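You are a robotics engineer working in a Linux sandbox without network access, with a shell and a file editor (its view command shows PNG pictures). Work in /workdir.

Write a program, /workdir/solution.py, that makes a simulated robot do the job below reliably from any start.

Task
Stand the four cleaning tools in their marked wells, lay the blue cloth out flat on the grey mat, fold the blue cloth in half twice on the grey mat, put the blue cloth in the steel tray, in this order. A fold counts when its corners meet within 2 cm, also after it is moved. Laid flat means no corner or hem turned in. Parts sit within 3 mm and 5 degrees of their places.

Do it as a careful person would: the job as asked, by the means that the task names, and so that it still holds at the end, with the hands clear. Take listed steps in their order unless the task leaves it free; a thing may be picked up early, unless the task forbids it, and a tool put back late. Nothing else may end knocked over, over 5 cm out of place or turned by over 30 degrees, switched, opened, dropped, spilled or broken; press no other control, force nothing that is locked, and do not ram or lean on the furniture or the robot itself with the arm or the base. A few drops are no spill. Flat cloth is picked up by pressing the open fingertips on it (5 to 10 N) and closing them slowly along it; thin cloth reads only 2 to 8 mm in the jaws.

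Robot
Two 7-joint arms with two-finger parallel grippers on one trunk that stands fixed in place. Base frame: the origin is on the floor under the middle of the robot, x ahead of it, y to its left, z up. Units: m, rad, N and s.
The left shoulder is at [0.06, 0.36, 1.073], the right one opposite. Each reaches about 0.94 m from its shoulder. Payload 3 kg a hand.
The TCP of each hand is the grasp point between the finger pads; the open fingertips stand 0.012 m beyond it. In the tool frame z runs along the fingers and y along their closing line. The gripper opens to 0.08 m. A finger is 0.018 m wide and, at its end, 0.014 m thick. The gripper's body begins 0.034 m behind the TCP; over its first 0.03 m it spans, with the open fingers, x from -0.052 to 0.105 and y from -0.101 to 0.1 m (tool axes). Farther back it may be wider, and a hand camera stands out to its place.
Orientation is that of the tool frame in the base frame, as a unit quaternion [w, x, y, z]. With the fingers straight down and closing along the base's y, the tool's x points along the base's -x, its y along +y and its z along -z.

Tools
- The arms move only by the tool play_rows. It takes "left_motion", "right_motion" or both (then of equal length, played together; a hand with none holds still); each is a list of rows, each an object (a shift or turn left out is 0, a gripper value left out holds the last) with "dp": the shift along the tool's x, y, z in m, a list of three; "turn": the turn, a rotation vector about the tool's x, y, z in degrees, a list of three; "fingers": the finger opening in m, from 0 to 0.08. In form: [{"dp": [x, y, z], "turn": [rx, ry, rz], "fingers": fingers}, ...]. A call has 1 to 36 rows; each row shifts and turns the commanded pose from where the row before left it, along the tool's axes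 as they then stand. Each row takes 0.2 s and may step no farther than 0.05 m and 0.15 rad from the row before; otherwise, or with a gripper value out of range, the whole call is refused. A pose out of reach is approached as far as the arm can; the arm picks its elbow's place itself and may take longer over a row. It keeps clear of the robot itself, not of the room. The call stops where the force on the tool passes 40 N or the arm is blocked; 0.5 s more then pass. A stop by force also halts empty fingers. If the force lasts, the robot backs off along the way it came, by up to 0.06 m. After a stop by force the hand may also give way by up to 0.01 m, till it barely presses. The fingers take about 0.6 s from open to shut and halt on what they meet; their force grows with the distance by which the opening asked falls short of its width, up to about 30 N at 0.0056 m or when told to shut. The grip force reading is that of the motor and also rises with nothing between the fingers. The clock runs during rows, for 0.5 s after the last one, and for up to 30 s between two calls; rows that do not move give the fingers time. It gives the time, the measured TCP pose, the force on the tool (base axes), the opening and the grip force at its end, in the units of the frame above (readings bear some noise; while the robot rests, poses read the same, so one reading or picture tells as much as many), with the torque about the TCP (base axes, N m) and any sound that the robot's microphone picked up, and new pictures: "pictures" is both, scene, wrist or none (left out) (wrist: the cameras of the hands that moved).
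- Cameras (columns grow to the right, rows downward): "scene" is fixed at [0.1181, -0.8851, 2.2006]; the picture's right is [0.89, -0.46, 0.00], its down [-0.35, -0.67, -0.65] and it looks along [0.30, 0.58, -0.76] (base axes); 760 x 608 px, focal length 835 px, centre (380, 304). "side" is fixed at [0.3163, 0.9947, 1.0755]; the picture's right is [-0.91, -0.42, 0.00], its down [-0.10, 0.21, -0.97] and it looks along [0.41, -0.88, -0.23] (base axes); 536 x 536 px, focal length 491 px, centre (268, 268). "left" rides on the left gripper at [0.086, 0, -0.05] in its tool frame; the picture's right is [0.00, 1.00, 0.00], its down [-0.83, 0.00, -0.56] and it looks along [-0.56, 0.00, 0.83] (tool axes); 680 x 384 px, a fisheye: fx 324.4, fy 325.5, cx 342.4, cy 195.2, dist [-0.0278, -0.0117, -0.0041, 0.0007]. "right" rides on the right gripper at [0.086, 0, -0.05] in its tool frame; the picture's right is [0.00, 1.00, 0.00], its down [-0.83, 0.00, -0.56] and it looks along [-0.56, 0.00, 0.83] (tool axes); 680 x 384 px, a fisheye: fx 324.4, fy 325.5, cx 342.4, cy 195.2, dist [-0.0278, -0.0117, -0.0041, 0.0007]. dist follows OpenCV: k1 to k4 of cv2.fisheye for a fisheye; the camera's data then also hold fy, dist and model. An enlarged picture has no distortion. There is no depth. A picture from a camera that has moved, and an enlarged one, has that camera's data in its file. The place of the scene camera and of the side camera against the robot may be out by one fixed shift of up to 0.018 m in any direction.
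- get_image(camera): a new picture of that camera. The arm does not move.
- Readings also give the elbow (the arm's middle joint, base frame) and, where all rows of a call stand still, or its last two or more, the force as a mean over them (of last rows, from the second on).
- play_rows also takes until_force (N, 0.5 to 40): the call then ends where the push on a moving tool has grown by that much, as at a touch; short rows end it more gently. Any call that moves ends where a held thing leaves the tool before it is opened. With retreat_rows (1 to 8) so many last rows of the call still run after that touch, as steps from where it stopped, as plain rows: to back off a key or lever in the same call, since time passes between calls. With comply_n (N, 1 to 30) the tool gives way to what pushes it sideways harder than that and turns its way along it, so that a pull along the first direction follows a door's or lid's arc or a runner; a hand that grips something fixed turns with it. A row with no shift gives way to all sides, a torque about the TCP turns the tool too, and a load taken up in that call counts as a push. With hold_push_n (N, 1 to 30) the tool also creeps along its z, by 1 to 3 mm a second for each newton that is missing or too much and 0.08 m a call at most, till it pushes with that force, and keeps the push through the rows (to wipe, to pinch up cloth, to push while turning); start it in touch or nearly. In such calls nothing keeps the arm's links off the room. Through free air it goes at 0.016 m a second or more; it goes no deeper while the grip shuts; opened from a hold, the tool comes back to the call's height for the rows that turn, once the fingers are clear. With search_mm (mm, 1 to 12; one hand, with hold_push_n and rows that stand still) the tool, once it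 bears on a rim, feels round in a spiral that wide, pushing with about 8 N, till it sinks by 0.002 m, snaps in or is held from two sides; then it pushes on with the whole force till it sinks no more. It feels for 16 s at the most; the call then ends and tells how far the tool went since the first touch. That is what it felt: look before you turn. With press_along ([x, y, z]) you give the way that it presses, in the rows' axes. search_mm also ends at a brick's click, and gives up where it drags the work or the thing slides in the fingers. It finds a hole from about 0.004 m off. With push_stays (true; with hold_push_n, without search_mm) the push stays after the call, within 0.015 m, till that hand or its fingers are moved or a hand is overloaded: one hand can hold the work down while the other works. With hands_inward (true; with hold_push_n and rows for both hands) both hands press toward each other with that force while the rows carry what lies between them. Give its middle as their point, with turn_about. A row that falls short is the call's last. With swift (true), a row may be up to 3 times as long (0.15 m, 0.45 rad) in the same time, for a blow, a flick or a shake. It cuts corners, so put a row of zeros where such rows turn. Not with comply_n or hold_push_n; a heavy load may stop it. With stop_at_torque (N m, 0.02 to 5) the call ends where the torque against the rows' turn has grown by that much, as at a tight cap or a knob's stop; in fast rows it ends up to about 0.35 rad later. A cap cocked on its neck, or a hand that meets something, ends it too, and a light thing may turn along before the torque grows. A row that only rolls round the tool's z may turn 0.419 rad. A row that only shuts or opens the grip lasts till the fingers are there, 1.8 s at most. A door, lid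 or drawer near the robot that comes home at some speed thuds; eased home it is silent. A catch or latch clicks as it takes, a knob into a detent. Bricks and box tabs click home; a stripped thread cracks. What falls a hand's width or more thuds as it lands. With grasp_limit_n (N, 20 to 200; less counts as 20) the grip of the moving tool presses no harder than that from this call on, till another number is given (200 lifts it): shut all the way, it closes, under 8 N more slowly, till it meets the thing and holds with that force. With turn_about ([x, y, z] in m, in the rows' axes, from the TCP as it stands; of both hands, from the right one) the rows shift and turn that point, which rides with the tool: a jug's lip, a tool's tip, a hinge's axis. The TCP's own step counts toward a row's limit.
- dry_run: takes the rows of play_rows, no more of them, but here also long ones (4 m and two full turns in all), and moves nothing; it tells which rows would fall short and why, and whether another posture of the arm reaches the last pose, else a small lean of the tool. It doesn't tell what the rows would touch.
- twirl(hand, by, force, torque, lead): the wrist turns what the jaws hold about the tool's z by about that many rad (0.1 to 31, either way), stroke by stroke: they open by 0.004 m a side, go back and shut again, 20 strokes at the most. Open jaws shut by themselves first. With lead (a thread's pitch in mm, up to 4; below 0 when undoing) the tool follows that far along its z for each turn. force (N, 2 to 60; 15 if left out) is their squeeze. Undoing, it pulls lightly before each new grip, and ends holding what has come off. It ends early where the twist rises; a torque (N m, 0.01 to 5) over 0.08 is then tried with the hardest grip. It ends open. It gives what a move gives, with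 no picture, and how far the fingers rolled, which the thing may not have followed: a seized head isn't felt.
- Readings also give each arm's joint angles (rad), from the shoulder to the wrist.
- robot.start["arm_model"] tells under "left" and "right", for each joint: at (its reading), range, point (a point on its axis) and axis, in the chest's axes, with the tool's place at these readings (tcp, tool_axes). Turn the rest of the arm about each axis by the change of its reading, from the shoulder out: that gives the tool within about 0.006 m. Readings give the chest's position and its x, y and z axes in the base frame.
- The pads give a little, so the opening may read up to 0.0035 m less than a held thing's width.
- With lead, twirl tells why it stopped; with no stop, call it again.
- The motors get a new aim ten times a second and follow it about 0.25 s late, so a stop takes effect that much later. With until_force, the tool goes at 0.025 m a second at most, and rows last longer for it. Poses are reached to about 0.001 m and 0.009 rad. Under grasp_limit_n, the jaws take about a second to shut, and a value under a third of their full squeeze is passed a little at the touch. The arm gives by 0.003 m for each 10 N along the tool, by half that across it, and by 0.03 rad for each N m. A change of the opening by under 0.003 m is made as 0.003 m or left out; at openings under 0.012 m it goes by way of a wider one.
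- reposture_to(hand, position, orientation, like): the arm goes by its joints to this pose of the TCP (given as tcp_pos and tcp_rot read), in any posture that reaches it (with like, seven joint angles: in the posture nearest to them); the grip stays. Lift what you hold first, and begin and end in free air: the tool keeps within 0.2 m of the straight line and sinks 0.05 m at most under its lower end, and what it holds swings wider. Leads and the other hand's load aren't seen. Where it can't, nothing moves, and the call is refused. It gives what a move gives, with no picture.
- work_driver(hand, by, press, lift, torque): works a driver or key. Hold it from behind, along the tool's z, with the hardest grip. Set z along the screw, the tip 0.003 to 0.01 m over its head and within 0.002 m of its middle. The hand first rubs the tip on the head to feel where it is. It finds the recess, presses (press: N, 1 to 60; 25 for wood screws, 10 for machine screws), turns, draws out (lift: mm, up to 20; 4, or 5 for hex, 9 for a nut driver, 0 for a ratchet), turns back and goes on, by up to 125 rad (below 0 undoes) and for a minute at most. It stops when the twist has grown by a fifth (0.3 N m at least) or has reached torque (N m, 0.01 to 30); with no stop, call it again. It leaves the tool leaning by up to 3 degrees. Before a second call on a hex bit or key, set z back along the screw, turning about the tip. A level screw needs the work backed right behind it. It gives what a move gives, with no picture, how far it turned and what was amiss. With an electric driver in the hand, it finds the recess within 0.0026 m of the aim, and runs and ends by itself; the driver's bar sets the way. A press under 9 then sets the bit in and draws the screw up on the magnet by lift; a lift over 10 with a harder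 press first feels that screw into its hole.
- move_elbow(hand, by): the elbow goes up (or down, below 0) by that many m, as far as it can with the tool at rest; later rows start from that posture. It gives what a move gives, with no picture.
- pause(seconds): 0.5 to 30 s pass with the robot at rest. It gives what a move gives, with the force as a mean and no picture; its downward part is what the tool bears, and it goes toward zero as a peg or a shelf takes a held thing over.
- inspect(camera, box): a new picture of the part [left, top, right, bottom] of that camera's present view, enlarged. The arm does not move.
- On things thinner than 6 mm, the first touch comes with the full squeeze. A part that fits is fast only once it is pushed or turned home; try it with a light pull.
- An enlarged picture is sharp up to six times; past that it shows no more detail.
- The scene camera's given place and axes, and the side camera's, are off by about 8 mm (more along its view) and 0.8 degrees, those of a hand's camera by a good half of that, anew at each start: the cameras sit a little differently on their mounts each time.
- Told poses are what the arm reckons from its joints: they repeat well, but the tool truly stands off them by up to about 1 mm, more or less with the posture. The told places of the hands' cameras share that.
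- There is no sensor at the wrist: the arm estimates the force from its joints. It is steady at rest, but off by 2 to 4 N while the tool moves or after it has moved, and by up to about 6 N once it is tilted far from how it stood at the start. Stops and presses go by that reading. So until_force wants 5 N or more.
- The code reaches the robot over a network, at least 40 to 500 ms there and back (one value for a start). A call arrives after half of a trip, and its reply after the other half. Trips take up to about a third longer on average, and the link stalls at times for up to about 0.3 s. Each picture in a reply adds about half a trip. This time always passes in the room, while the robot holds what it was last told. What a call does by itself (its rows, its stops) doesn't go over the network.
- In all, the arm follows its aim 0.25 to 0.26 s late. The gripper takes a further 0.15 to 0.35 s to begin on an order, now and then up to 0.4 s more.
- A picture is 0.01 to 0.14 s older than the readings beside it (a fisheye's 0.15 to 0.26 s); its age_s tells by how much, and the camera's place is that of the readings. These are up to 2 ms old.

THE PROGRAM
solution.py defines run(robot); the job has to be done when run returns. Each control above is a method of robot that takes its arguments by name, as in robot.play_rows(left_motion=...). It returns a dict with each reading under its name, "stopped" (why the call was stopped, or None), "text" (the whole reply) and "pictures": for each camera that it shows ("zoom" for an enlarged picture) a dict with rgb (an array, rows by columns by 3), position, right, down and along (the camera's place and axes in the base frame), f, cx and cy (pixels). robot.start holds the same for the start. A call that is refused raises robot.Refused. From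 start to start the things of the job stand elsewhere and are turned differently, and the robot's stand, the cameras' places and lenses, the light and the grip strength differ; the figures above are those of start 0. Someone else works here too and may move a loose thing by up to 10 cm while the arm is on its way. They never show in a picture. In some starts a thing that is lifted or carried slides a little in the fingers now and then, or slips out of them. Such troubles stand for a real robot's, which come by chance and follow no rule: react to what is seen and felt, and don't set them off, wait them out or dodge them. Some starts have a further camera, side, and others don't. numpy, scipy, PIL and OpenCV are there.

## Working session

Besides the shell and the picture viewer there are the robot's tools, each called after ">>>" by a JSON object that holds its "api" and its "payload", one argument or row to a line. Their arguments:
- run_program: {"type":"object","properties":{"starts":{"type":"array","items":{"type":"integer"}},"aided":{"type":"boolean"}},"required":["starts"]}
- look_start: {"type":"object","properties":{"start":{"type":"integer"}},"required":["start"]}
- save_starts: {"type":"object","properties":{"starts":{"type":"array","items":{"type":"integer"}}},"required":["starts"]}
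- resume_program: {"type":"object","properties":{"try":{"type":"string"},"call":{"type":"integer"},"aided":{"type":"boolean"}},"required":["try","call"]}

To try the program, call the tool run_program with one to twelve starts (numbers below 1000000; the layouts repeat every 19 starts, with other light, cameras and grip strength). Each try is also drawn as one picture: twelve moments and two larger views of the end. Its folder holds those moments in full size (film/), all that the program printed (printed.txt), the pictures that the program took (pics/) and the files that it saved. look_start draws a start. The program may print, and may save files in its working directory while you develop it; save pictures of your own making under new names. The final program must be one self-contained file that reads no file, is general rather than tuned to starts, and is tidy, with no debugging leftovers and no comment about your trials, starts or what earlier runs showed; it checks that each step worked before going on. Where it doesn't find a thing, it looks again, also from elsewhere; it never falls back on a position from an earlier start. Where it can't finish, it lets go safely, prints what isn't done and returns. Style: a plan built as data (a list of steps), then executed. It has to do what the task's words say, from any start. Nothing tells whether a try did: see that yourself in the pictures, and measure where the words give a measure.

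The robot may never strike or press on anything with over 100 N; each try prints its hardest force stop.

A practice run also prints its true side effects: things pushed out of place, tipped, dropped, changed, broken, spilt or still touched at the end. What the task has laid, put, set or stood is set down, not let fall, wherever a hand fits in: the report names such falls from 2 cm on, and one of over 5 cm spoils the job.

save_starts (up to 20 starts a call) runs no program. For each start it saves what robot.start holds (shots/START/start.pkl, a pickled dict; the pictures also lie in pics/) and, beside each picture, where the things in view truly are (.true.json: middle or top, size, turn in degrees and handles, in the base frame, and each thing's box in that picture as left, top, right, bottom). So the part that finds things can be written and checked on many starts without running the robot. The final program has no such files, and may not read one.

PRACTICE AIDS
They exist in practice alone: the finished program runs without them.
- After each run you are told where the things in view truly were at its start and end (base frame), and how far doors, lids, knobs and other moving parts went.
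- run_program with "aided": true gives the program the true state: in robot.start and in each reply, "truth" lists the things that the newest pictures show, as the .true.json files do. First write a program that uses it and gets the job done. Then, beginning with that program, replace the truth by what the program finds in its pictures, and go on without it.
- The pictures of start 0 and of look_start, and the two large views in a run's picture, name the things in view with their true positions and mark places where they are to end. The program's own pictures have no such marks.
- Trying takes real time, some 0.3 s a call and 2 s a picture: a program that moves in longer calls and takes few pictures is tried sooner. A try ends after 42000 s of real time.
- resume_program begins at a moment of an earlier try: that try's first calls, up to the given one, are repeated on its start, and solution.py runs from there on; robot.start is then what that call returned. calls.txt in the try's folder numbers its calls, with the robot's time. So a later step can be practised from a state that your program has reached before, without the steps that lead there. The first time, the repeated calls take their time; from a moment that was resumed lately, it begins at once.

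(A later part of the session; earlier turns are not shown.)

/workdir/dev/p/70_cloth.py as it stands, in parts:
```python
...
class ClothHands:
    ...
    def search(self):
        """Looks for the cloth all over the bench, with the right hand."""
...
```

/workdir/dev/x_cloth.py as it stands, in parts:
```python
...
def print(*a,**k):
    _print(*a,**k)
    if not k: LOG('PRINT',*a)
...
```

```bash
cd /workdir; python3 - <<'E'
import glob,re,os
for d in sorted(sum([glob.glob(f'runs/{r}_start*') for r in ('040','044','053','064','065')],[])):
    L=open(d+'/log.txt').read().split('\n')
    i=[k for k,l in enumerate(L) if 'fold the cloth in half again' in l and '=====' in l]
    if not i: continue
    M=L[i[0]:]; p=[l for l in M if 'pinched' in l]; f=[l for l in M if 'find_cloth' in l]
    if not p or len(f)<2: continue
    g=lambda l:(re.search(r'sides (\[[^]]*\])',l).group(1).strip('[]').split(', ')[2], re.search(r' z (\[[^]]*\])',l).group(1))
    pre=[l for l in L[:i[0]] if 'find_cloth' in l][-1]
    s=int(d.split('start')[1]); print(f'{d[5:]:14} L{s%19:<3}',g(pre),'open',re.search(r'\(([0-9.]+)',p[0]).group(1),'top',g(f[0]),'laid',g(f[1]), 'stops',sum('STOP' in l for l in M[:M.index(f[1])]))
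E
```

```text
040_start38    L0   ('5.2', '[6.0, 7.0, 9.0, 8.0]') open 0.0046 top ('10.8', '[7.0, 7.0, 102.0, 102.0]') laid ('9.7', '[3.0, 4.0, 5.0, 8.0]') stops 0
040_start39    L1   ('4.2', '[7.0, 8.0, 8.0, 7.0]') open 0.0035 top ('6.6', '[7.0, 8.0, 106.0, 108.0]') laid ('11.9', '[3.0, 4.0, 5.0, 10.0]') stops 0
040_start40    L2   ('5.2', '[7.0, 8.0, 8.0, 7.0]') open 0.004 top ('6.4', '[7.0, 8.0, 102.0, 103.0]') laid ('11.2', '[3.0, 4.0, 5.0, 10.0]') stops 0
040_start41    L3   ('3.6', '[6.0, 7.0, 10.0, 8.0]') open 0.0033 top ('7.1', '[6.0, 7.0, 107.0, 108.0]') laid ('9.1', '[3.0, 4.0, 4.0, 9.0]') stops 0
040_start42    L4   ('4.5', '[7.0, 8.0, 8.0, 6.0]') open 0.0041 top ('6.4', '[7.0, 8.0, 107.0, 108.0]') laid ('11.9', '[3.0, 4.0, 5.0, 10.0]') stops 0
040_start43    L5   ('5.4', '[7.0, 7.0, 9.0, 7.0]') open 0.004 top ('8.3', '[7.0, 7.0, 107.0, 109.0]') laid ('7.5', '[4.0, 4.0, 5.0, 9.0]') stops 0
040_start44    L6   ('4.2', '[6.0, 7.0, 8.0, 7.0]') open 0.0035 top ('7.1', '[6.0, 7.0, 105.0, 106.0]') laid ('10.2', '[3.0, 4.0, 5.0, 9.0]') stops 0
040_start45    L7   ('6.2', '[7.0, 8.0, 8.0, 7.0]') open 0.0042 top ('8.1', '[7.0, 8.0, 103.0, 104.0]') laid ('11.4', '[3.0, 4.0, 5.0, 9.0]') stops 0
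040_start47    L9   ('6.2', '[6.0, 7.0, 8.0, 7.0]') open 0.0055 top ('8.0', '[6.0, 7.0, 105.0, 105.0]') laid ('10.0', '[3.0, 4.0, 3.0, 9.0]') stops 0
040_start48    L10  ('5.5', '[6.0, 8.0, 8.0, 6.0]') open 0.004 top ('7.3', '[6.0, 8.0, 106.0, 107.0]') laid ('11.4', '[3.0, 4.0, 5.0, 9.0]') stops 0
040_start49    L11  ('25.7', '[7.0, 8.0, 10.0, 2.0]') open 0.0045 top ('18.1', '[7.0, 8.0, 102.0, 91.0]') laid ('27.7', '[3.0, 4.0, 4.0, 19.0]') stops 0
044_start46    L8   ('4.1', '[5.0, 6.0, 7.0, 6.0]') open 0.0034 top ('7.1', '[5.0, 7.0, 108.0, 109.0]') laid ('9.9', '[3.0, 3.0, 3.0, 8.0]') stops 0
044_start49    L11  ('6.7', '[6.0, 7.0, 5.0, 5.0]') open 0.008 top ('49.3', '[6.0, 7.0, 107.0, 67.0]') laid ('68.5', '[3.0, 4.0, 3.0, 38.0]') stops 0
044_start50    L12  ('5.4', '[5.0, 6.0, 8.0, 6.0]') open 0.0049 top ('9.3', '[5.0, 6.0, 105.0, 107.0]') laid ('11.7', '[3.0, 4.0, 4.0, 10.0]') stops 0
044_start51    L13  ('4.6', '[6.0, 7.0, 7.0, 6.0]') open 0.0055 top ('6.4', '[6.0, 7.0, 103.0, 101.0]') laid ('11.2', '[3.0, 4.0, 6.0, 9.0]') stops 0
044_start52    L14  ('6.1', '[5.0, 6.0, 8.0, 7.0]') open 0.0036 top ('6.6', '[5.0, 6.0, 107.0, 109.0]') laid ('9.9', '[3.0, 4.0, 6.0, 9.0]') stops 0
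044_start53    L15  ('6.2', '[6.0, 7.0, 8.0, 7.0]') open 0.0036 top ('8.2', '[6.0, 7.0, 106.0, 108.0]') laid ('8.8', '[3.0, 4.0, 5.0, 9.0]') stops 0
044_start54    L16  ('5.5', '[5.0, 6.0, 8.0, 6.0]') open 0.0036 top ('9.3', '[5.0, 6.0, 104.0, 106.0]') laid ('10.7', '[3.0, 4.0, 4.0, 9.0]') stops 0
044_start55    L17  ('4.5', '[6.0, 6.0, 8.0, 6.0]') open 0.0055 top ('8.1', '[6.0, 6.0, 105.0, 106.0]') laid ('10.2', '[3.0, 4.0, 5.0, 10.0]') stops 0
044_start56    L18  ('5.5', '[5.0, 7.0, 8.0, 6.0]') open 0.0054 top ('9.1', '[5.0, 7.0, 105.0, 106.0]') laid ('11.9', '[3.0, 4.0, 5.0, 10.0]') stops 0
044_start68    L11  ('7.3', '[6.0, 7.0, 5.0, 3.0]') open 0.0034 top ('12.1', '[6.0, 7.0, 95.0, 86.0]') laid ('20.7', '[4.0, 4.0, 3.0, 16.0]') stops 0
053_start125   L11  ('2.2', '[7.0, 7.0, 8.0, 7.0]') open 0.0039 top ('8.1', '[7.0, 7.0, 102.0, 106.0]') laid ('7.5', '[3.0, 4.0, 4.0, 8.0]') stops 0
053_start49    L11  ('5.8', '[7.0, 8.0, 3.0, 3.0]') open 0.0051 top ('12.9', '[7.0, 8.0, 99.0, 90.0]') laid ('18.5', '[3.0, 4.0, 5.0, 15.0]') stops 0
053_start57    L0   ('16.6', '[5.0, 3.0, 3.0, 3.0]') open 0.0022 top ('121.0', '[6.0, 3.0, 87.0, 7.0]') laid ('167.4', '[6.0, 3.0, 9.0, 3.0]') stops 0
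053_start58    L1   ('4.5', '[6.0, 7.0, 6.0, 6.0]') open 0.0041 top ('7.3', '[6.0, 7.0, 102.0, 103.0]') laid ('11.0', '[3.0, 4.0, 3.0, 9.0]') stops 0
053_start59    L2   ('5.4', '[5.0, 6.0, 8.0, 6.0]') open 0.0037 top ('6.4', '[5.0, 6.0, 104.0, 106.0]') laid ('12.4', '[3.0, 4.0, 5.0, 12.0]') stops 0
053_start60    L3   ('5.5', '[6.0, 7.0, 7.0, 6.0]') open 0.0039 top ('7.3', '[6.0, 7.0, 103.0, 104.0]') laid ('13.2', '[3.0, 4.0, 5.0, 10.0]') stops 0
053_start61    L4   ('5.1', '[6.0, 7.0, 7.0, 6.0]') open 0.0036 top ('7.7', '[6.0, 7.0, 102.0, 105.0]') laid ('10.8', '[3.0, 4.0, 6.0, 10.0]') stops 0
053_start62    L5   ('5.1', '[7.0, 8.0, 8.0, 7.0]') open 0.0062 top ('6.8', '[7.0, 8.0, 108.0, 107.0]') laid ('11.0', '[3.0, 4.0, 4.0, 9.0]') stops 0
053_start63    L6   ('5.5', '[7.0, 8.0, 8.0, 7.0]') open 0.0039 top ('7.6', '[7.0, 8.0, 104.0, 107.0]') laid ('8.1', '[3.0, 4.0, 4.0, 9.0]') stops 0
053_start64    L7   ('5.1', '[5.0, 6.0, 8.0, 7.0]') open 0.0036 top ('6.2', '[5.0, 6.0, 103.0, 104.0]') laid ('9.9', '[3.0, 4.0, 3.0, 8.0]') stops 0
053_start65    L8   ('5.4', '[7.0, 8.0, 8.0, 6.0]') open 0.0062 top ('7.1', '[7.0, 8.0, 105.0, 106.0]') laid ('8.2', '[3.0, 4.0, 5.0, 9.0]') stops 0
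053_start68    L11  ('13.0', '[6.0, 7.0, 12.0, 8.0]') open 0.0034 top ('15.5', '[7.0, 7.0, 94.0, 81.0]') laid ('35.9', '[4.0, 5.0, 3.0, 21.0]') stops 0
064_start57    L0   ('5.1', '[6.0, 7.0, 7.0, 6.0]') open 0.008 top ('76.3', '[6.0, 6.0, 80.0, 104.0]') laid ('21.4', '[3.0, 3.0, 5.0, 11.0]') stops 0
065_start100   L5   ('3.2', '[6.0, 6.0, 7.0, 6.0]') open 0.0034 top ('5.2', '[6.0, 6.0, 106.0, 107.0]') laid ('8.8', '[3.0, 4.0, 4.0, 9.0]') stops 0
065_start119   L5   ('4.2', '[7.0, 7.0, 8.0, 7.0]') open 0.0036 top ('7.7', '[7.0, 7.0, 106.0, 109.0]') laid ('6.4', '[3.0, 4.0, 5.0, 9.0]') stops 0
065_start163   L11  ('3.0', '[6.0, 7.0, 7.0, 6.0]') open 0.0047 top ('41.1', '[6.0, 7.0, 109.0, 80.0]') laid ('79.2', '[3.0, 4.0, 3.0, 32.0]') stops 0
065_start182   L11  ('4.5', '[6.0, 7.0, 8.0, 6.0]') open 0.0039 top ('11.7', '[6.0, 7.0, 101.0, 96.0]') laid ('10.8', '[3.0, 4.0, 5.0, 9.0]') stops 0
065_start66    L9   ('5.2', '[5.0, 7.0, 7.0, 6.0]') open 0.0056 top ('8.7', '[6.0, 7.0, 98.0, 103.0]') laid ('11.2', '[3.0, 4.0, 8.0, 12.0]') stops 0
065_start67    L10  ('6.1', '[6.0, 6.0, 8.0, 8.0]') open 0.006 top ('9.1', '[6.0, 6.0, 108.0, 109.0]') laid ('10.8', '[4.0, 4.0, 5.0, 9.0]') stops 0
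065_start69    L12  ('4.6', '[6.0, 7.0, 8.0, 7.0]') open 0.0035 top ('6.6', '[6.0, 7.0, 104.0, 106.0]') laid ('11.0', '[3.0, 3.0, 2.0, 9.0]') stops 0
065_start70    L13  ('4.6', '[8.0, 8.0, 8.0, 6.0]') open 0.0055 top ('7.1', '[7.0, 8.0, 103.0, 104.0]') laid ('10.4', '[3.0, 4.0, 3.0, 11.0]') stops 0
065_start71    L14  ('5.5', '[5.0, 6.0, 8.0, 6.0]') open 0.0051 top ('8.3', '[6.0, 7.0, 105.0, 106.0]') laid ('12.4', '[3.0, 4.0, 4.0, 9.0]') stops 0
065_start72    L15  ('4.6', '[6.0, 7.0, 8.0, 6.0]') open 0.0054 top ('7.3', '[6.0, 7.0, 101.0, 97.0]') laid ('11.4', '[3.0, 4.0, 5.0, 10.0]') stops 0
065_start74    L17  ('4.9', '[5.0, 6.0, 8.0, 6.0]') open 0.007 top ('7.6', '[5.0, 6.0, 101.0, 98.0]') laid ('10.7', '[3.0, 4.0, 4.0, 9.0]') stops 0
```

```bash
cd /workdir; ls; ls dev dev/p; wc -l dev/p/*.py; cat dev/build.sh; cat dev/p/10_core.py
```

```text
dev
pics
runs
shots
solution.py
start0
dev:
S.pkl
base.py
base2.py
base3.py
base4.py
base5.py
base6.py
base7.py
base8.py
base9.py
build.sh
cam.py
crop.py
dr.py
dr2.py
draw_off_mat.txt
f2.py
fl.py
fn.py
l.sh
lay.py
lay2.py
lay3.py
lg.sh
m.py
m0.jpg
m1.jpg
m2.jpg
m3.jpg
mk.sh
mkres.py
mont.py
n.py
o.jpg
o2.jpg
off.py
p
p_035
p_039
p_040
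p_052
p_063
pin.sh
six.py
smoke.py
sumr.py
t1.py
t2.py
t3.py
t4.py
t5.py
t6.py
t7.py
t8.py
t9.py
top.py
tr.py
x_cloth.py
x_collect.py
x_k.py
x_kin.py
x_lay.py
x_log.py
x_pin.py
x_pinch.py
x_pk.py
x_prof.py
x_rel.py
x_res.py
x_tools.py
zm.py

dev/p:
10_core.py
20_mat.py
30_tools.py
40_survey.py
50_rack.py
60_cloth_sight.py
70_cloth.py
90_plan.py
  299 dev/p/10_core.py
  109 dev/p/20_mat.py
  306 dev/p/30_tools.py
   62 dev/p/40_survey.py
  311 dev/p/50_rack.py
  112 dev/p/60_cloth_sight.py
  381 dev/p/70_cloth.py
   61 dev/p/90_plan.py
 1641 total
#!/bin/bash
# build.sh [extra dev file]: concatenates dev/p/*.py (and the extra) into solution.py
cd /workdir; python3 - "$@" <<'PY'
import glob,sys,ast
s='\n\n'.join(open(f).read().rstrip('\n')+'\n' for f in sorted(glob.glob('dev/p/*.py'))+sys.argv[1:])
ast.parse(s); open('solution.py','w').write(s); print(s.count('\n'),'lines')
PY
date
"""Stands four cleaning tools in their wells, then lays out, folds and puts away a cloth.

Places are given as (x, y, height): x and y in the robot's base frame, the height above the
bench top. Lengths are in metres and angles in degrees. All is found with the hand cameras.
"""
import itertools
import re
from dataclasses import dataclass, field
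from functools import cached_property, partial
from operator import itemgetter

import cv2
import numpy as np
from scipy.ndimage import gaussian_filter1d
from scipy.optimize import least_squares
from scipy.spatial.transform import Rotation

X, Y, Z = np.eye(3)
HANDS = ("left", "right")
SIDE = {"left": 1, "right": -1}

SHOULDER = {hand: np.array([0.06, 0.36 * SIDE[hand], 1.073]) for hand in HANDS}
WRIST_REACH = 0.708             # farthest distance of the wrist from the shoulder
FINGERTIP = 0.012               # the fingertips stand this far beyond the TCP
USUAL_BENCH_HEIGHT = 0.74       # where the search for the bench top begins
WIDE_OPEN = 0.08
CAMERA = np.array([0.086, 0, -0.05])      # the hand camera's place in the hand
OUT_OF_REACH = "a pose is out of reach"


class Trouble(Exception):
    """A step did not work out."""


# ---------------------------------------------------------------------------- geometry

def vec(*values):
    return np.array(values, float)


def unit(v):
    return v / (np.linalg.norm(v, axis=-1, keepdims=True) + 1e-15)


def level(p):
    """The point of the bench top under p."""
    return vec(p[0], p[1], 0)


def apart(p, q):
    """Distance as seen from above."""
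    return float(np.hypot(p[0] - q[0], p[1] - q[1]))


def heading(angle):
    return vec(np.cos(np.radians(angle)), np.sin(np.radians(angle)), 0)


def bearing(v):
    return float(np.degrees(np.arctan2(v[1], v[0])))


def wrap(angle, period=360):
    return (angle + period / 2) % period - period / 2


def turned(rotation_vector):
    return Rotation.from_rotvec(rotation_vector, degrees=True).as_matrix()


@dataclass(frozen=True)
class Pose:
    """A hand's pose. At yaw 0 the fingers close along y and the camera is on the near side;
    the tilt is a level rotation vector that swings the fingers away from straight down."""
    at: np.ndarray
    yaw: float
    tilt: np.ndarray = field(default_factory=lambda: np.zeros(3))

    @staticmethod
    def of(at, axes, near_yaw):
        swing = np.cross(-Z, axes[:, 2])
        tilt = unit(swing) * np.degrees(np.arctan2(np.linalg.norm(swing), -axes[2, 2]))
        return Pose(at, near_yaw + wrap(bearing(turned(-tilt) @ -axes[:, 0]) - near_yaw), tilt)

    @cached_property
    def axes(self):
        return turned(self.tilt) @ turned(self.yaw * Z) @ np.diag([-1.0, 1.0, -1.0])

    def to(self, at):
        return Pose(at, self.yaw, self.tilt)

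    def moved(self, shift):
        return self.to(self.at + shift)

    def at_height(self, height):
        return self.to(level(self.at) + height * Z)

    def leant(self, angle, toward):
        """The same pose with the fingers swung by an angle toward a bearing."""
        return Pose(self.at, self.yaw, self.tilt + angle * np.cross(heading(toward), Z))

    def blend(self, other, share):
        return Pose(self.at + share * (other.at - self.at),
                    self.yaw + share * (other.yaw - self.yaw),
                    self.tilt + share * (other.tilt - self.tilt))


# ---------------------------------------------------------------------------- cameras

class View:
    """A picture of a hand camera, with the correction of that camera's mount."""

    def __init__(self, arms, hand, picture):
        self.arms, self.hand, self.picture = arms, hand, picture
        self.tool_axes = arms.pose(hand).axes
        self.rgb = np.asarray(picture["rgb"], np.float32)

    def camera(self):
        """The camera's place, and its axes (right, down, along) as columns."""
        mount, told = self.arms.mount[self.hand], self.picture
        place = told["position"] + self.tool_axes @ mount[:3] - self.arms.bench_height * Z
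        axes = np.column_stack([told["right"], told["down"], told["along"]])
        return place, turned(self.tool_axes @ mount[3:]) @ axes

    def _lens(self, angle):
        return angle * np.polyval([*self.picture["dist"][::-1], 1], angle ** 2)

    def pixels(self, points):
        place, axes = self.camera()
        x, y, z = np.moveaxis((points - place) @ axes, -1, 0)
        radius = np.hypot(x, y) + 1e-12
        scale = self._lens(np.minimum(np.arctan2(radius, z), 1.3)) / radius
        told = self.picture
        return np.stack([told["cx"] + told["f"] * x * scale,
                         told["cy"] + told["fy"] * y * scale], -1)

    def rays(self, pixels):
        told = self.picture
        x, y = (pixels[..., 0] - told["cx"]) / told["f"], (pixels[..., 1] - told["cy"]) / told["fy"]
        radius = np.hypot(x, y) + 1e-12
        table = np.linspace(0, 1.3, 400)
        angle = np.interp(radius, self._lens(table), table)
        scale = np.sin(angle) / radius
        return np.stack([x * scale, y * scale, np.cos(angle)], -1) @ self.camera()[1].T

    def points(self, pixels, height):
        """Where the pixels' rays meet a level plane."""
        place, rays = self.camera()[0], self.rays(pixels)
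        return place + rays * ((height - place[2]) / rays[..., 2])[..., None]

    def shows(self, points):
        """Which points lie inside the lens's circle and are not hidden by the hand."""
        u, v = np.moveaxis(self.pixels(points), -1, 0)
        u, rows = u - self.picture["cx"], self.rgb.shape[0]
        return ((np.hypot(u, v - self.picture["cy"]) < 325) & (v > 2)
                & (v < np.where(abs(u) < 70, rows - 12, 268)))

    def colours(self, points):
        """White-balanced colours at an array of points."""
        pixels = self.pixels(points).reshape(-1, 2)
        table = np.resize(pixels, (len(pixels) // 1000 + 1, 1000, 2)).astype(np.float32)
        colours = cv2.remap(self.rgb, table, None, cv2.INTER_LINEAR).reshape(-1, 3)[:len(pixels)]
        return colours.reshape(points.shape) / self.arms.grey[self.hand]


class Grid:
    """A level raster of points round a centre; rows run along x and columns along y."""

    def __init__(self, centre, reach_x, reach_y, step):
        self.step = step
        half_x, half_y = round(reach_x / step), round(reach_y / step)
        self.origin = centre - step * vec(half_x, half_y, 0)
        rows, columns = np.mgrid[:2 * half_x + 1, :2 * half_y + 1]
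        self.points = self.place(rows, columns)

    def place(self, row, column):
        return self.origin + self.step * (np.multiply.outer(row, X) + np.multiply.outer(column, Y))

    def best(self, score):
        return self.place(*np.unravel_index(np.argmax(score), score.shape))


# ---------------------------------------------------------------------------- arms

class Arms:
    """Moves both hands and takes their pictures."""

    def __init__(self, robot):
        self.robot, self.reply = robot, robot.start
        self.bench_height = USUAL_BENCH_HEIGHT
        self.mount = {hand: np.zeros(6) for hand in HANDS}
        self.grey = {hand: np.full(3, 140.0, np.float32) for hand in HANDS}
        self.yaw = dict.fromkeys(HANDS, 0.0)

    def pose(self, hand):
        w, x, y, z = self.reply[hand + "_tcp_rot"]
        axes = Rotation.from_quat([x, y, z, w]).as_matrix()
        return Pose.of(self.reply[hand + "_tcp_pos"] - self.bench_height * Z, axes, self.yaw[hand])

    def opening(self, hand):
        return self.reply[hand + "_opening"]

    def push(self, hand):
        return self.reply[hand + "_force"][2]

    def reaches(self, hand, pose, limit=WRIST_REACH):
        fingers = pose.axes[:, 2]
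        arm = pose.at + self.bench_height * Z - 0.207 * fingers - SHOULDER[hand]
        along = arm @ fingers
        return np.hypot(along, np.linalg.norm(arm - along * fingers) - 0.088) < limit

    @staticmethod
    def allowed_yaw(hand, pose):
        """The yaw nearest to the pose's that the wrist allows, with some room to spare."""
        limits = bearing(pose.at - SHOULDER[hand]) + SIDE[hand] * vec(-185, 100)
        return np.clip(pose.yaw, *sorted(limits))

    def in_reach(self, hand, pose):
        """The pose, leant outward no more than the arm needs."""
        outward = bearing(pose.at - SHOULDER[hand])
        for angle in range(0, 50, 2):
            if self.reaches(hand, pose.leant(angle, outward)):
                break
        return pose.leant(angle, outward)

    def play(self, rows, pictures="none", persist=False, **options):
        """Plays rows for one hand or both, and gives the reason if they were stopped. With
        persist, they go on when a hold seems lost: thin cloth hardly shows in the jaws."""
        done, total = 0, len(next(iter(rows.values())))
        while done < total:
            part = {hand + "_motion": motion[done:done + 36] for hand, motion in rows.items()}
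            last = done + 36 >= total
            self.reply = self.robot.play_rows(**part, pictures=pictures if last else "none", **options)
            for hand in rows:       # the yaw is counted on past half a turn, from the rows' middle
                self.yaw[hand] -= sum(row["turn"][2] for row in part[hand + "_motion"] if "turn" in row) / 2
                self.yaw[hand] = self.pose(hand).yaw
            stop = self.reply["stopped"] or (OUT_OF_REACH if "out of reach" in self.reply["text"] else None)
            row = re.search(r"row (\d+)", stop or "")
            if stop and not (persist and "left the tool" in stop):
                return stop
            done += int(row.group(1)) if row else 36
        return None

    def rows(self, ways, counts, fingers=None):
        """Rows that lead each hand through its poses, with at least so many rows a leg."""
        now = {hand: self.pose(hand) for hand in ways}
        rows = {hand: [] for hand in ways}
        for leg, count in enumerate(counts):
            for hand, way in ways.items():
                start, goal = now[hand], way[leg]
                angle = np.hypot(goal.yaw - start.yaw, np.linalg.norm(goal.tilt - start.tilt))
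                count = max(count, int(np.linalg.norm(goal.at - start.at) / 0.048) + 1, int(angle / 7.5) + 1)
            for hand, way in ways.items():
                poses = [now[hand].blend(way[leg], k / count) for k in range(count + 1)]
                for before, after in zip(poses, poses[1:]):
                    turn = Rotation.from_matrix(before.axes.T @ after.axes).as_rotvec(degrees=True)
                    row = {"dp": (before.axes.T @ (after.at - before.at)).tolist(), "turn": turn.tolist()}
                    rows[hand].append(row if fingers is None else {**row, "fingers": float(fingers)})
                now[hand] = way[leg]
        return rows

    def follow(self, ways, counts, fingers=None, roughly=False, **options):
        """Leads the hands through free air. A stop on the way is trouble, and so is a pose
        out of reach, unless it is enough to get there roughly."""
        stop = self.play(self.rows(ways, counts, fingers), **options)
        if stop and not (roughly and stop == OUT_OF_REACH):
            raise Trouble(stop)

    def move(self, goals, step=0.04, fingers=None, **options):
        count = max(np.linalg.norm(goal.at - self.pose(hand).at) for hand, goal in goals.items()) / step
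        self.follow({hand: [goal] for hand, goal in goals.items()}, [int(count) + 1], fingers, **options)

    def rise(self, hands, height, fingers=None):
        low = [hand for hand in hands if self.pose(hand).at[2] < height - 0.005]
        if low:
            self.move({hand: self.in_reach(hand, self.pose(hand).at_height(height)) for hand in low},
                      0.03, fingers)

    def set_fingers(self, hands, opening, **options):
        self.play({hand: [{"fingers": float(opening)}] for hand in hands}, persist=True, **options)

    def press(self, hands, force):
        for _ in range(4):
            self.play({hand: [{}] * 4 for hand in hands}, persist=True, hold_push_n=force)
            if min(self.push(hand) for hand in hands) > 0.75 * force:
                return

    def look(self, hand):
        """A picture from where the hand is."""
        self.play({hand: [{}]}, pictures="wrist", persist=True)
        return View(self, hand, self.reply["pictures"][hand])

    def look_from(self, poses):
        """Pictures from a pose of one hand or of both, with the fingers out of the way."""
        goals = {hand: self.in_reach(hand, Pose(pose.at, self.allowed_yaw(hand, pose), pose.tilt))
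                 for hand, pose in poses.items()}
        self.move(goals, 0.048, WIDE_OPEN, roughly=True)
        self.play({hand: [{}] for hand in poses}, pictures="wrist")
        return [View(self, hand, self.reply["pictures"][hand]) for hand in poses]
```

```bash
cd /workdir; cat dev/p/70_cloth.py
```

```text
# ---------------------------------------------------------------------------- handling the cloth

PINCH = 0.04            # how far the fingers are open before they pinch
TOUCH = 0.015           # the height of the TCP when the fingertips rest on the cloth
LANE = -0.026           # the cloth lies this far to the left of the mat's middle, clear of the tools
FLAT_PLACE, HALF_PLACE, PACKET_PLACE = vec(-0.017, LANE, 0), vec(-0.1, LANE, 0), vec(-0.1, LANE - 0.069, 0)
CLOTH_SEARCHES = (vec(-0.2, -0.33, 0.33), vec(-0.24, -0.05, 0.36), vec(-0.05, -0.3, 0.36), vec(-0.3, -0.42, 0.36))
TRAY_AREA = vec(0.145, -0.325, 0)       # the middle of the area in which the tray is sought
TRAY_SEARCHES = (vec(-0.085, 0, 0.3), vec(-0.16, 0.08, 0.34), vec(-0.16, -0.1, 0.34))
HEM_GRIP = 0.012        # a hem is pinched this far in, so that the outer finger comes down beside it
MIDDLE_GRIP = {"left": 0.137, "right": 0.134}       # from the far hem; the slant makes up for the second fold's
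OVERLAP = 0.007         # the upper layers draw back by this much when they bend round the second fold
PACKET_DIAGONAL = 0.193
OVERHANG = 0.036        # so far the packet's corner can stand out over the bench without drooping
CLAMP_BEARING = 78      # the way the fingers point when they take that corner

# Paths of both hands as (x from the mat's middle, height, rows). The hanging hem meets the mat
# at a shallow slope, so that it trails and is not turned under.
LAY_PATH = ((-0.1, 0.3, 9), (0.14, 0.28, 8), (0.14, 0.264, 2), (0.095, 0.243, 3), (0.06, 0.222, 2),
            (0.013, 0.183, 3), (-0.055, 0.118, 4), (-0.1, 0.055, 3), (-0.125, 0.019, 3))
FOLD_PATH = ((-0.001, 0.145, 9), (-0.031, 0.121, 5), (-0.119, 0.043, 7), (-0.149, 0.019, 3))


def abreast(hand, point, height, inward=X):
    """A pose for work with both hands on a hem: the cameras are on the outer sides."""
    return Pose(level(point) + height * Z, bearing(inward) - 90 * SIDE[hand])


class ClothHands:
    """The looks and moves that all work on the cloth is made of."""

    def __init__(self, arms, scene):
        self.arms, self.scene = arms, scene

    def see(self, poses, middle, reach=0.26):
        """Gives the cloth's outline as seen from some poses, and from higher up if need be."""
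        self.arms.rise(HANDS, 0.13)
        views = []
        for more in (0, 0.1):
            views += self.arms.look_from({hand: pose.moved(more * Z) for hand, pose in poses.items()})
            cloth = find_cloth(views, middle, reach + more, reach + more)
            if cloth and cloth.whole:
                self.scene.cloth = cloth
                return cloth
        raise Trouble("the cloth is not where it should be")

    def see_with_both(self, middle, inward=X):
        aside = 0.11 * np.cross(Z, inward)
        return self.see({hand: abreast(hand, middle + SIDE[hand] * aside, 0.23, inward) for hand in HANDS}, middle)

    def search(self):
        """Looks for the cloth all over the bench, with the right hand."""
        park(self.arms, self.scene, HANDS)
        views = []
        for place in CLOTH_SEARCHES:
            views += self.arms.look_from({"right": Pose(self.scene.mat + place, 0)})
            cloth = find_cloth(views, self.scene.mat - 0.18 * Y, 0.3, 0.41)
            if cloth and cloth.whole:
                return cloth
        raise Trouble("the cloth is not to be seen")

    def glide(self, ways, counts):
        """Leads hands that hold the cloth through their poses."""
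        reachable = {hand: [self.arms.in_reach(hand, pose) for pose in way] for hand, way in ways.items()}
        self.arms.follow(reachable, counts, persist=True)

    def shift(self, hands, shifts, counts):
        """Moves the hands to places given from where they are."""
        self.glide({hand: [self.arms.pose(hand).moved(shift) for shift in shifts] for hand in hands}, counts)

    def holds(self, hand):
        return 0.0006 < self.arms.opening(hand) < 0.018

    def check_hold(self, hands):
        if not all(map(self.holds, hands)):
            raise Trouble("the cloth is not in the fingers")

    def bear_down(self, poses, opening, force, run_up=0 * X):
        """Sets the fingertips on the cloth and presses them down. With a run-up, they come in
        low from that side."""
        if min(clearance(pose.at_height(TOUCH), opening, self.scene.obstacles()) for pose in poses.values()) < 0:
            raise Trouble("there is no room for the hands on the cloth")
        self.arms.move({hand: pose.moved(run_up).at_height(0.13) for hand, pose in poses.items()}, fingers=opening)
        ways = {hand: [pose.moved(run_up).at_height(0.037), pose.at_height(0.028), pose.at_height(TOUCH + 0.004)]
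                for hand, pose in poses.items()}
        self.arms.follow(ways, [3, 1 + int(np.linalg.norm(run_up) / 0.012), 1])
        self.arms.press(poses, force)

    def iron(self, spots, run_up=0 * X):
        """Presses some spots of the cloth flat."""
        self.bear_down(spots, 0, 6, run_up)
        self.arms.press(spots, 15)
        self.shift(spots, [0.06 * Z], [2])

    def stroke(self, hand, way, counts, force):
        """Slides the fingertips along, pressing all the while."""
        height = self.arms.pose(hand).at[2]
        self.arms.follow({hand: [pose.at_height(height) for pose in way]}, counts, hold_push_n=force)
        self.shift([hand], [0.06 * Z], [3])

    def pinch(self, grips, opening=PINCH, draw=0 * X, pace=1):
        """Closes the pressed fingertips along the cloth, in steps of so many rows each. With a
        direction to draw in, the finger ahead stays where it is and the other one scoops."""
        widths = [opening, *np.arange(opening - 0.004, 0.0035, -0.004).repeat(pace), 0, 0, 0, 0]
        for _ in range(2):
            self.bear_down(grips, opening, 8)
            rows = {hand: [{"fingers": float(after),
                            "dp": (grip.axes.T @ draw * (before - after) / 2 + 0.00002 * (-1) ** k * X).tolist()}
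                           for k, (before, after) in enumerate(zip(widths, widths[1:]))]
                    for hand, grip in grips.items()}
            self.arms.play(rows, persist=True, hold_push_n=8)
            grips = {hand: grip for hand, grip in grips.items() if not self.holds(hand)}
            if not grips:
                return
        raise Trouble("the fingers did not get hold of the cloth")

    def undo_pinch(self, steps, drift=0 * X):
        """Opens both hands step by step while they press, which draws the cloth flat, and lifts them."""
        self.arms.press(HANDS, 5)
        self.arms.play({hand: [{"dp": (self.arms.pose(hand).axes.T @ drift).tolist(), "fingers": 0.005 * k}
                               for k in range(1, steps + 1)] + [{}] for hand in HANDS}, persist=True, hold_push_n=5)
        self.shift(HANDS, [0.03 * Z, 0.15 * Z], [2, 3])

    def recover(self):
        """Lays down what the hands hold, and lifts them clear."""
        holding, mat = list(filter(self.holds, HANDS)), self.scene.mat
        if holding:
            poses = {hand: self.arms.pose(hand) for hand in holding}
            room = mat + vec(-0.17, -0.42, 0.02), mat + vec(-0.05, 0.1, 0.02)
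            ends = {hand: [Pose(np.clip(pose.at - pose.at[2] * X, *room), pose.yaw)] for hand, pose in poses.items()}
            self.arms.play(self.arms.rows(ends, [20]), persist=True, until_force=10)
            self.arms.set_fingers(holding, PINCH)
        self.arms.rise(HANDS, 0.16)


class Folding(ClothHands):
    """Lays the cloth out on the mat and folds it."""

    def smooth_back(self, ends, inward):
        """Strokes what lies on top of the heap away from the hem."""
        start = Pose(ends["left"] + 0.087 * inward + 0.069 * np.cross(inward, Z), bearing(inward) + 90)
        self.bear_down({"right": start}, 0, 5)
        self.stroke("right", [start.moved(0.07 * inward)], [7], 5)

    def find_heap(self):
        """Finds the cloth, and pulls it to the right if just its near left corner lies on the
        mat: pinched at the mat's edge, that corner would be bent up."""
        heap = self.search()
        ends, inward = heap.near_hem()
        on_mat = {hand: end - self.scene.mat + MAT_HALF for hand, end in ends.items()}
        if on_mat["right"][1] < 0 and -0.004 < on_mat["left"][1] < 0.03 and on_mat["left"][0] > -0.04:
            start = abreast("right", ends["right"] + 0.02 * inward + 0.07 * np.cross(Z, inward), 0, inward)
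            self.bear_down({"right": start}, 0, 5)
            self.stroke("right", [start.moved(-(on_mat["left"][1] + 0.016) * Y)], [5], 5)
            heap = self.search()
        return heap

    def draw_over_mat(self, grips, path, turn=0):
        """Leads both hands along a path over the mat, as far apart as they gripped. The path
        may be turned about its end."""
        span, last, ahead = apart(grips["left"].at, grips["right"].at) + 0.001, path[-1][0], heading(turn)
        middle = self.scene.mat + vec(last, LANE, 0)
        ends = {hand: middle + SIDE[hand] * span / 2 * np.cross(Z, ahead) for hand in HANDS}
        self.glide({hand: [abreast(hand, end + (x - last) * ahead, height, ahead) for x, height, _ in path]
                    for hand, end in ends.items()}, [count for _, _, count in path])

    def lay_out(self):
        """Lifts the cloth by the ends of a hem, and draws it over the mat as it comes down."""
        heap = self.find_heap()
        ends, inward = heap.near_hem()
        if heap.area < 0.8 * CLOTH ** 2:
            self.smooth_back(ends, inward)
        ends, inward = self.see_with_both((ends["left"] + ends["right"]) / 2 + 0.06 * inward, inward).near_hem()
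        along = np.cross(Z, inward)
        grips = {hand: abreast(hand, ends[hand] + HEM_GRIP * inward - 0.015 * SIDE[hand] * along, 0, inward)
                 for hand in HANDS}
        self.pinch(grips, pace=4)       # slowly, so that the corners beside the fingers stay down
        self.glide({hand: [grip.at_height(0.06), grip.moved(0.03 * inward + 0.3 * Z)]
                    for hand, grip in grips.items()}, [3, 9])
        self.check_hold(HANDS)
        self.draw_over_mat(grips, LAY_PATH, 1)
        self.undo_pinch(8, -0.003 * X)
        self.iron_near_corners()

    def iron_near_corners(self):
        """Presses the marks of the pinch out."""
        cloth = self.see_with_both(self.scene.mat + FLAT_PLACE)
        spots = {hand: cloth.corner(-1, SIDE[hand]) + 0.014 * cloth.ahead - 0.009 * SIDE[hand] * cloth.left
                 for hand in HANDS}
        self.iron({hand: abreast(hand, spot, 0) for hand, spot in spots.items()})

    def check_flat(self):
        cloth = self.see_with_both(self.scene.mat + FLAT_PLACE)
        if not cloth.within(self.scene.mat, MAT_HALF + 0.003):
            raise Trouble("the cloth is not all on the mat")
        if not cloth.is_full_square():
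            raise Trouble("a corner or hem of the cloth is turned in")

    def far_hem(self):
        """The far corners by hand, and the directions ahead and to the left that they give."""
        far = {hand: self.scene.cloth.corner(1, SIDE[hand]) for hand in HANDS}
        left = unit(far["left"] - far["right"])
        return far, np.cross(left, Z), left

    def off_middle(self, hand):
        """How much longer the side hem is on one side of a pinch than on the other."""
        view, pose, steps = self.arms.look(hand), self.arms.pose(hand), np.arange(-0.15, 0.15, 0.001)
        line = level(pose.at) + CLOTH_TOP * Z + 0.008 * heading(pose.yaw) + np.outer(steps, heading(pose.yaw + 90))
        blue = steps[blueness(view.colours(line)) > 0.16]
        return abs(blue.min() + blue.max())

    def fold_first(self):
        """Lifts the cloth by the ends of its middle line, so that it hangs double, and lays it down."""
        far, ahead, left = self.far_hem()
        spots = {hand: far[hand] - MIDDLE_GRIP[hand] * ahead - 0.016 * SIDE[hand] * left for hand in HANDS}
        grips = {hand: self.arms.in_reach(hand, abreast(hand, spot, TOUCH, ahead)) for hand, spot in spots.items()}
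        self.pinch(grips)
        if max(map(self.off_middle, HANDS)) > 0.016:
            self.undo_pinch(12)
            raise Trouble("the fingers have not got the cloth by its middle")
        self.glide({hand: [grip.at_height(0.05), grip.at_height(0.15)] for hand, grip in grips.items()}, [3, 6])
        self.check_hold(HANDS)
        self.draw_over_mat(grips, FOLD_PATH)
        self.arms.set_fingers(HANDS, 0.05)
        self.shift(HANDS, [0.004 * Z] + [vec(-0.045, 0, height) for height in (0.004, 0.034, 0.13)], [1, 4, 2, 3])

    def check_half(self):
        middle = self.scene.mat + HALF_PLACE
        cloth = self.see({"left": abreast("left", middle + 0.06 * Y, 0.21),
                          "right": abreast("right", middle + vec(0.05, -0.28, 0), 0.24)}, middle)
        if not (0.125 < cloth.size[0] < 0.158 and 0.26 < cloth.size[1] < 0.292):
            raise Trouble("the corners of the first fold do not meet")

    def fold_second(self):
        """Scoops up the left end of the folded cloth and turns it over on to the right end."""
        far, ahead, left = self.far_hem()
        sites = far["left"] - np.outer(np.linspace(0.059, 0.079, 7), ahead) + CLOTH_TOP * Z
        edge = level(np.median(trace(self.scene.cloth.views[0], sites, np.tile(left, (7, 1)), 0.012, blueness)[0], 0))
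        yaw, taken = bearing(ahead), 0.036
        radius = CLOTH / 2 - taken

        def arc(foot, angles):
            return [Pose(foot + radius * np.cos(np.radians(angle)) * left
                         + (0.022 + 0.85 * radius * np.sin(np.radians(angle))) * Z, yaw) for angle in angles]

        self.pinch({"left": Pose(edge - 0.0155 * left, yaw).leant(1.6, bearing(-left))}, 0.041, -left)
        self.glide({"left": arc(level(self.arms.pose("left").at) - radius * left, (15, 30, 50, 70, 90))}, [2] * 5)
        self.check_hold(["left"])
        right_end = find_cloth([self.arms.look("right")], far["right"] - 0.05 * ahead, 0.12, 0.06)
        corner = right_end.outermost(ahead - left) if right_end else far["right"]
        self.glide({"right": [PARKED["right"].moved(self.scene.mat)]}, [1])
        end = Pose(corner - 0.062 * ahead + (taken - OVERLAP) * left + 0.032 * Z, yaw)
        self.glide({"left": arc(level(end.at) + radius * left, (110, 130, 150)) + [end]}, [2, 1, 1, 4])
        self.arms.set_fingers(["left"], 0.04)
        self.shift(["left"], [0.004 * Z, 0.002 * Z - 0.051 * left, 0.058 * Z - 0.051 * left], [1, 6, 3])


class Stowing(ClothHands):
    """Takes the folded cloth, here called the packet, to the tray. A pinch from above would
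    spread its layers, so its open corner is slid over the bench's edge and clamped there."""

    def see_packet(self, pose, middle):
        packet = self.see({"right": pose}, middle, 0.2)
        if not 0.12 < min(packet.size) <= max(packet.size) < 0.168:
            raise Trouble("the corners of the second fold do not meet")
        return packet

    def check_packet(self):
        park(self.arms, self.scene, ["left"])
        middle = self.scene.mat + PACKET_PLACE
        self.see_packet(Pose(middle + 0.2 * Z, 0).leant(20, 180), middle)

    def iron_open_corner(self):
        """Presses the four corners together; a tip that curls up is first swept outward."""
        packet = self.scene.cloth
        inward = unit(packet.left - packet.ahead)
        self.iron({"right": Pose(packet.corner(1, -1) + 0.016 * inward, bearing(inward))}, 0.06 * inward)

    def locate_tray(self, views=()):
        """Finds the tray in the views at hand, or else in new ones."""
        area = self.scene.mat + TRAY_AREA
        tray = views and find_tray(views, area)
        for place in TRAY_SEARCHES:
            if not tray:
                views = [*views, *self.arms.look_from({"right": Pose(area + place, 0).leant(15, 0)})]
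                tray = find_tray(views, area)
        if not tray:
            raise Trouble("the tray is not to be seen")
        self.scene.tray = tray

    def over_edge(self, y):
        """The pose from which the right camera looks straight down at the bench's edge."""
        return Pose(vec(self.scene.mat[0] - 0.105, y + 0.075, 0.25), 90).leant(10, -90)

    def slide_to_edge(self):
        """Turns the packet's open corner to the right and slides it out over the bench's edge."""
        packet, mat = self.scene.cloth, self.scene.mat
        view, = self.arms.look_from({"right": self.over_edge(mat[1] - 0.52)})
        self.scene.edge = find_right_edge(view, mat + vec(-0.105, -0.38, 0))
        outward = unit(packet.ahead - packet.left)
        start = Pose(packet.corner(1, -1) - PACKET_DIAGONAL / 2 * outward, bearing(-outward))
        end = vec(mat[0] - 0.105, self.scene.edge - OVERHANG, 0) + PACKET_DIAGONAL / 2 * heading(CLAMP_BEARING)
        self.bear_down({"right": start}, 0.07, 5)
        way = [Pose(vec(end[0], start.at[1] - 0.12, 0), CLAMP_BEARING), Pose(end, CLAMP_BEARING)]
        self.stroke("right", way, [12, 20], 5)

    def overhang(self):
        """Looks at the packet; gives its open corner and how far that stands out."""
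        middle = vec(self.scene.mat[0] - 0.1, self.scene.edge + 0.06, 0)
        corner = self.see_packet(self.over_edge(self.scene.edge - OVERHANG), middle).outermost(-heading(CLAMP_BEARING))
        return corner, self.scene.edge - corner[1]

    def check_at_edge(self):
        if not 0.027 < self.overhang()[1] < 0.05:
            raise Trouble("the cloth's corner does not stand out over the bench as it should")

    def clamp_corner(self):
        """Takes the open corner by its faces, with the hand nearly level, and lifts the packet.
        Gives the length that hangs down."""
        corner, overhang = self.overhang()
        inward, depth = heading(CLAMP_BEARING), min(0.022, overhang - 0.015)
        hanging = PACKET_DIAGONAL - depth

        def pose(along, height, tilt):
            return Pose(corner + (depth + along) * inward + height * Z, CLAMP_BEARING + 90).leant(tilt, CLAMP_BEARING)

        way_in = [pose(-0.09, 0.13, 70), pose(-0.066, 0.026, 70), pose(0, 0.002, 70)]
        way_up = [pose(0.003, 0.032, 70), pose(0.045, 0.11, 62), pose(hanging - 0.05, hanging + 0.05, 60)]
        self.arms.follow({"right": way_in}, [4, 4, 5], 0.06)
        self.arms.set_fingers(["right"], 0)
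        self.check_hold(["right"])
        self.arms.follow({"right": way_up}, [3, 6, 8], persist=True)
        self.check_hold(["right"])
        return hanging

    def put_in_tray(self):
        """Lowers the packet's tip into the far right corner, and lays it toward the near left one."""
        self.locate_tray()
        hanging = self.clamp_corner()
        tray, turn = self.scene.tray
        back = heading(turn - 45)
        end = tray + (0.117 - hanging) * back
        path = ((hanging - 0.035, hanging + 0.045, 65, 22), (hanging - 0.004, hanging + 0.004, 65, 22),
                (hanging - 0.03, hanging - 0.024, 55, 15), (0.06, 0.072, 33, 5), (0.025, 0.042, 22, 0),
                (0, 0.028, 14, 0))
        way = [Pose(end + along * back + height * Z, turn + 45 + veer).leant(tilt, turn - 45 + veer)
               for along, height, tilt, veer in path]
        nearer = next((shift for shift in np.arange(0, 0.022, 0.002)
                       if self.arms.reaches("right", way[1].moved(-shift * X))), 0.022) * X
        way = [pose.moved(-nearer) for pose in way]
        self.arms.follow({"right": way[:2] + [self.arms.in_reach("right", pose) for pose in way[2:]]},
                         [10, 4, 2, 6, 3, 3], persist=True)
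        self.arms.set_fingers(["right"], 0.03)
        sweep = 0.5 * nearer - 0.025 * back
        way_out = [0.006 * Z, 0.008 * Z + sweep, 0.03 * Z + 1.3 * sweep, 0.06 * Z + 1.3 * sweep]
        self.shift(["right"], way_out, [1, 4, 2, 1])

    def see_in_tray(self):
        tray, _ = self.scene.tray
        packet = self.see({"right": Pose(tray + vec(-0.1, 0, 0.26), 0)}, tray, 0.2)
        self.locate_tray(packet.views)
        if apart(packet.middle, self.scene.tray[0]) > 0.07:
            raise Trouble("the cloth is not in the tray")
        return packet

    def lies_clear_of_rim(self, packet):
        tray, turn = self.scene.tray
        return packet.within(tray, vec(TRAY_HALF, TRAY_HALF, 0), turn)

    def settle_in_tray(self):
        """Slides the packet to the middle of the tray if a part of it lies on the rim."""
        packet, (tray, _) = self.scene.cloth, self.scene.tray
        if not self.lies_clear_of_rim(packet):
            start, end = (self.arms.in_reach("right", Pose(level(place), 0)) for place in (packet.middle, tray))
            self.bear_down({"right": start}, 0.05, 5)
            self.stroke("right", [end], [8], 5)
            packet = self.see_in_tray()
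        if not self.lies_clear_of_rim(packet):
            raise Trouble("a part of the cloth lies on the tray's rim")
        if max(packet.size) > 0.185:
            raise Trouble("the folds have come open in the tray")
```

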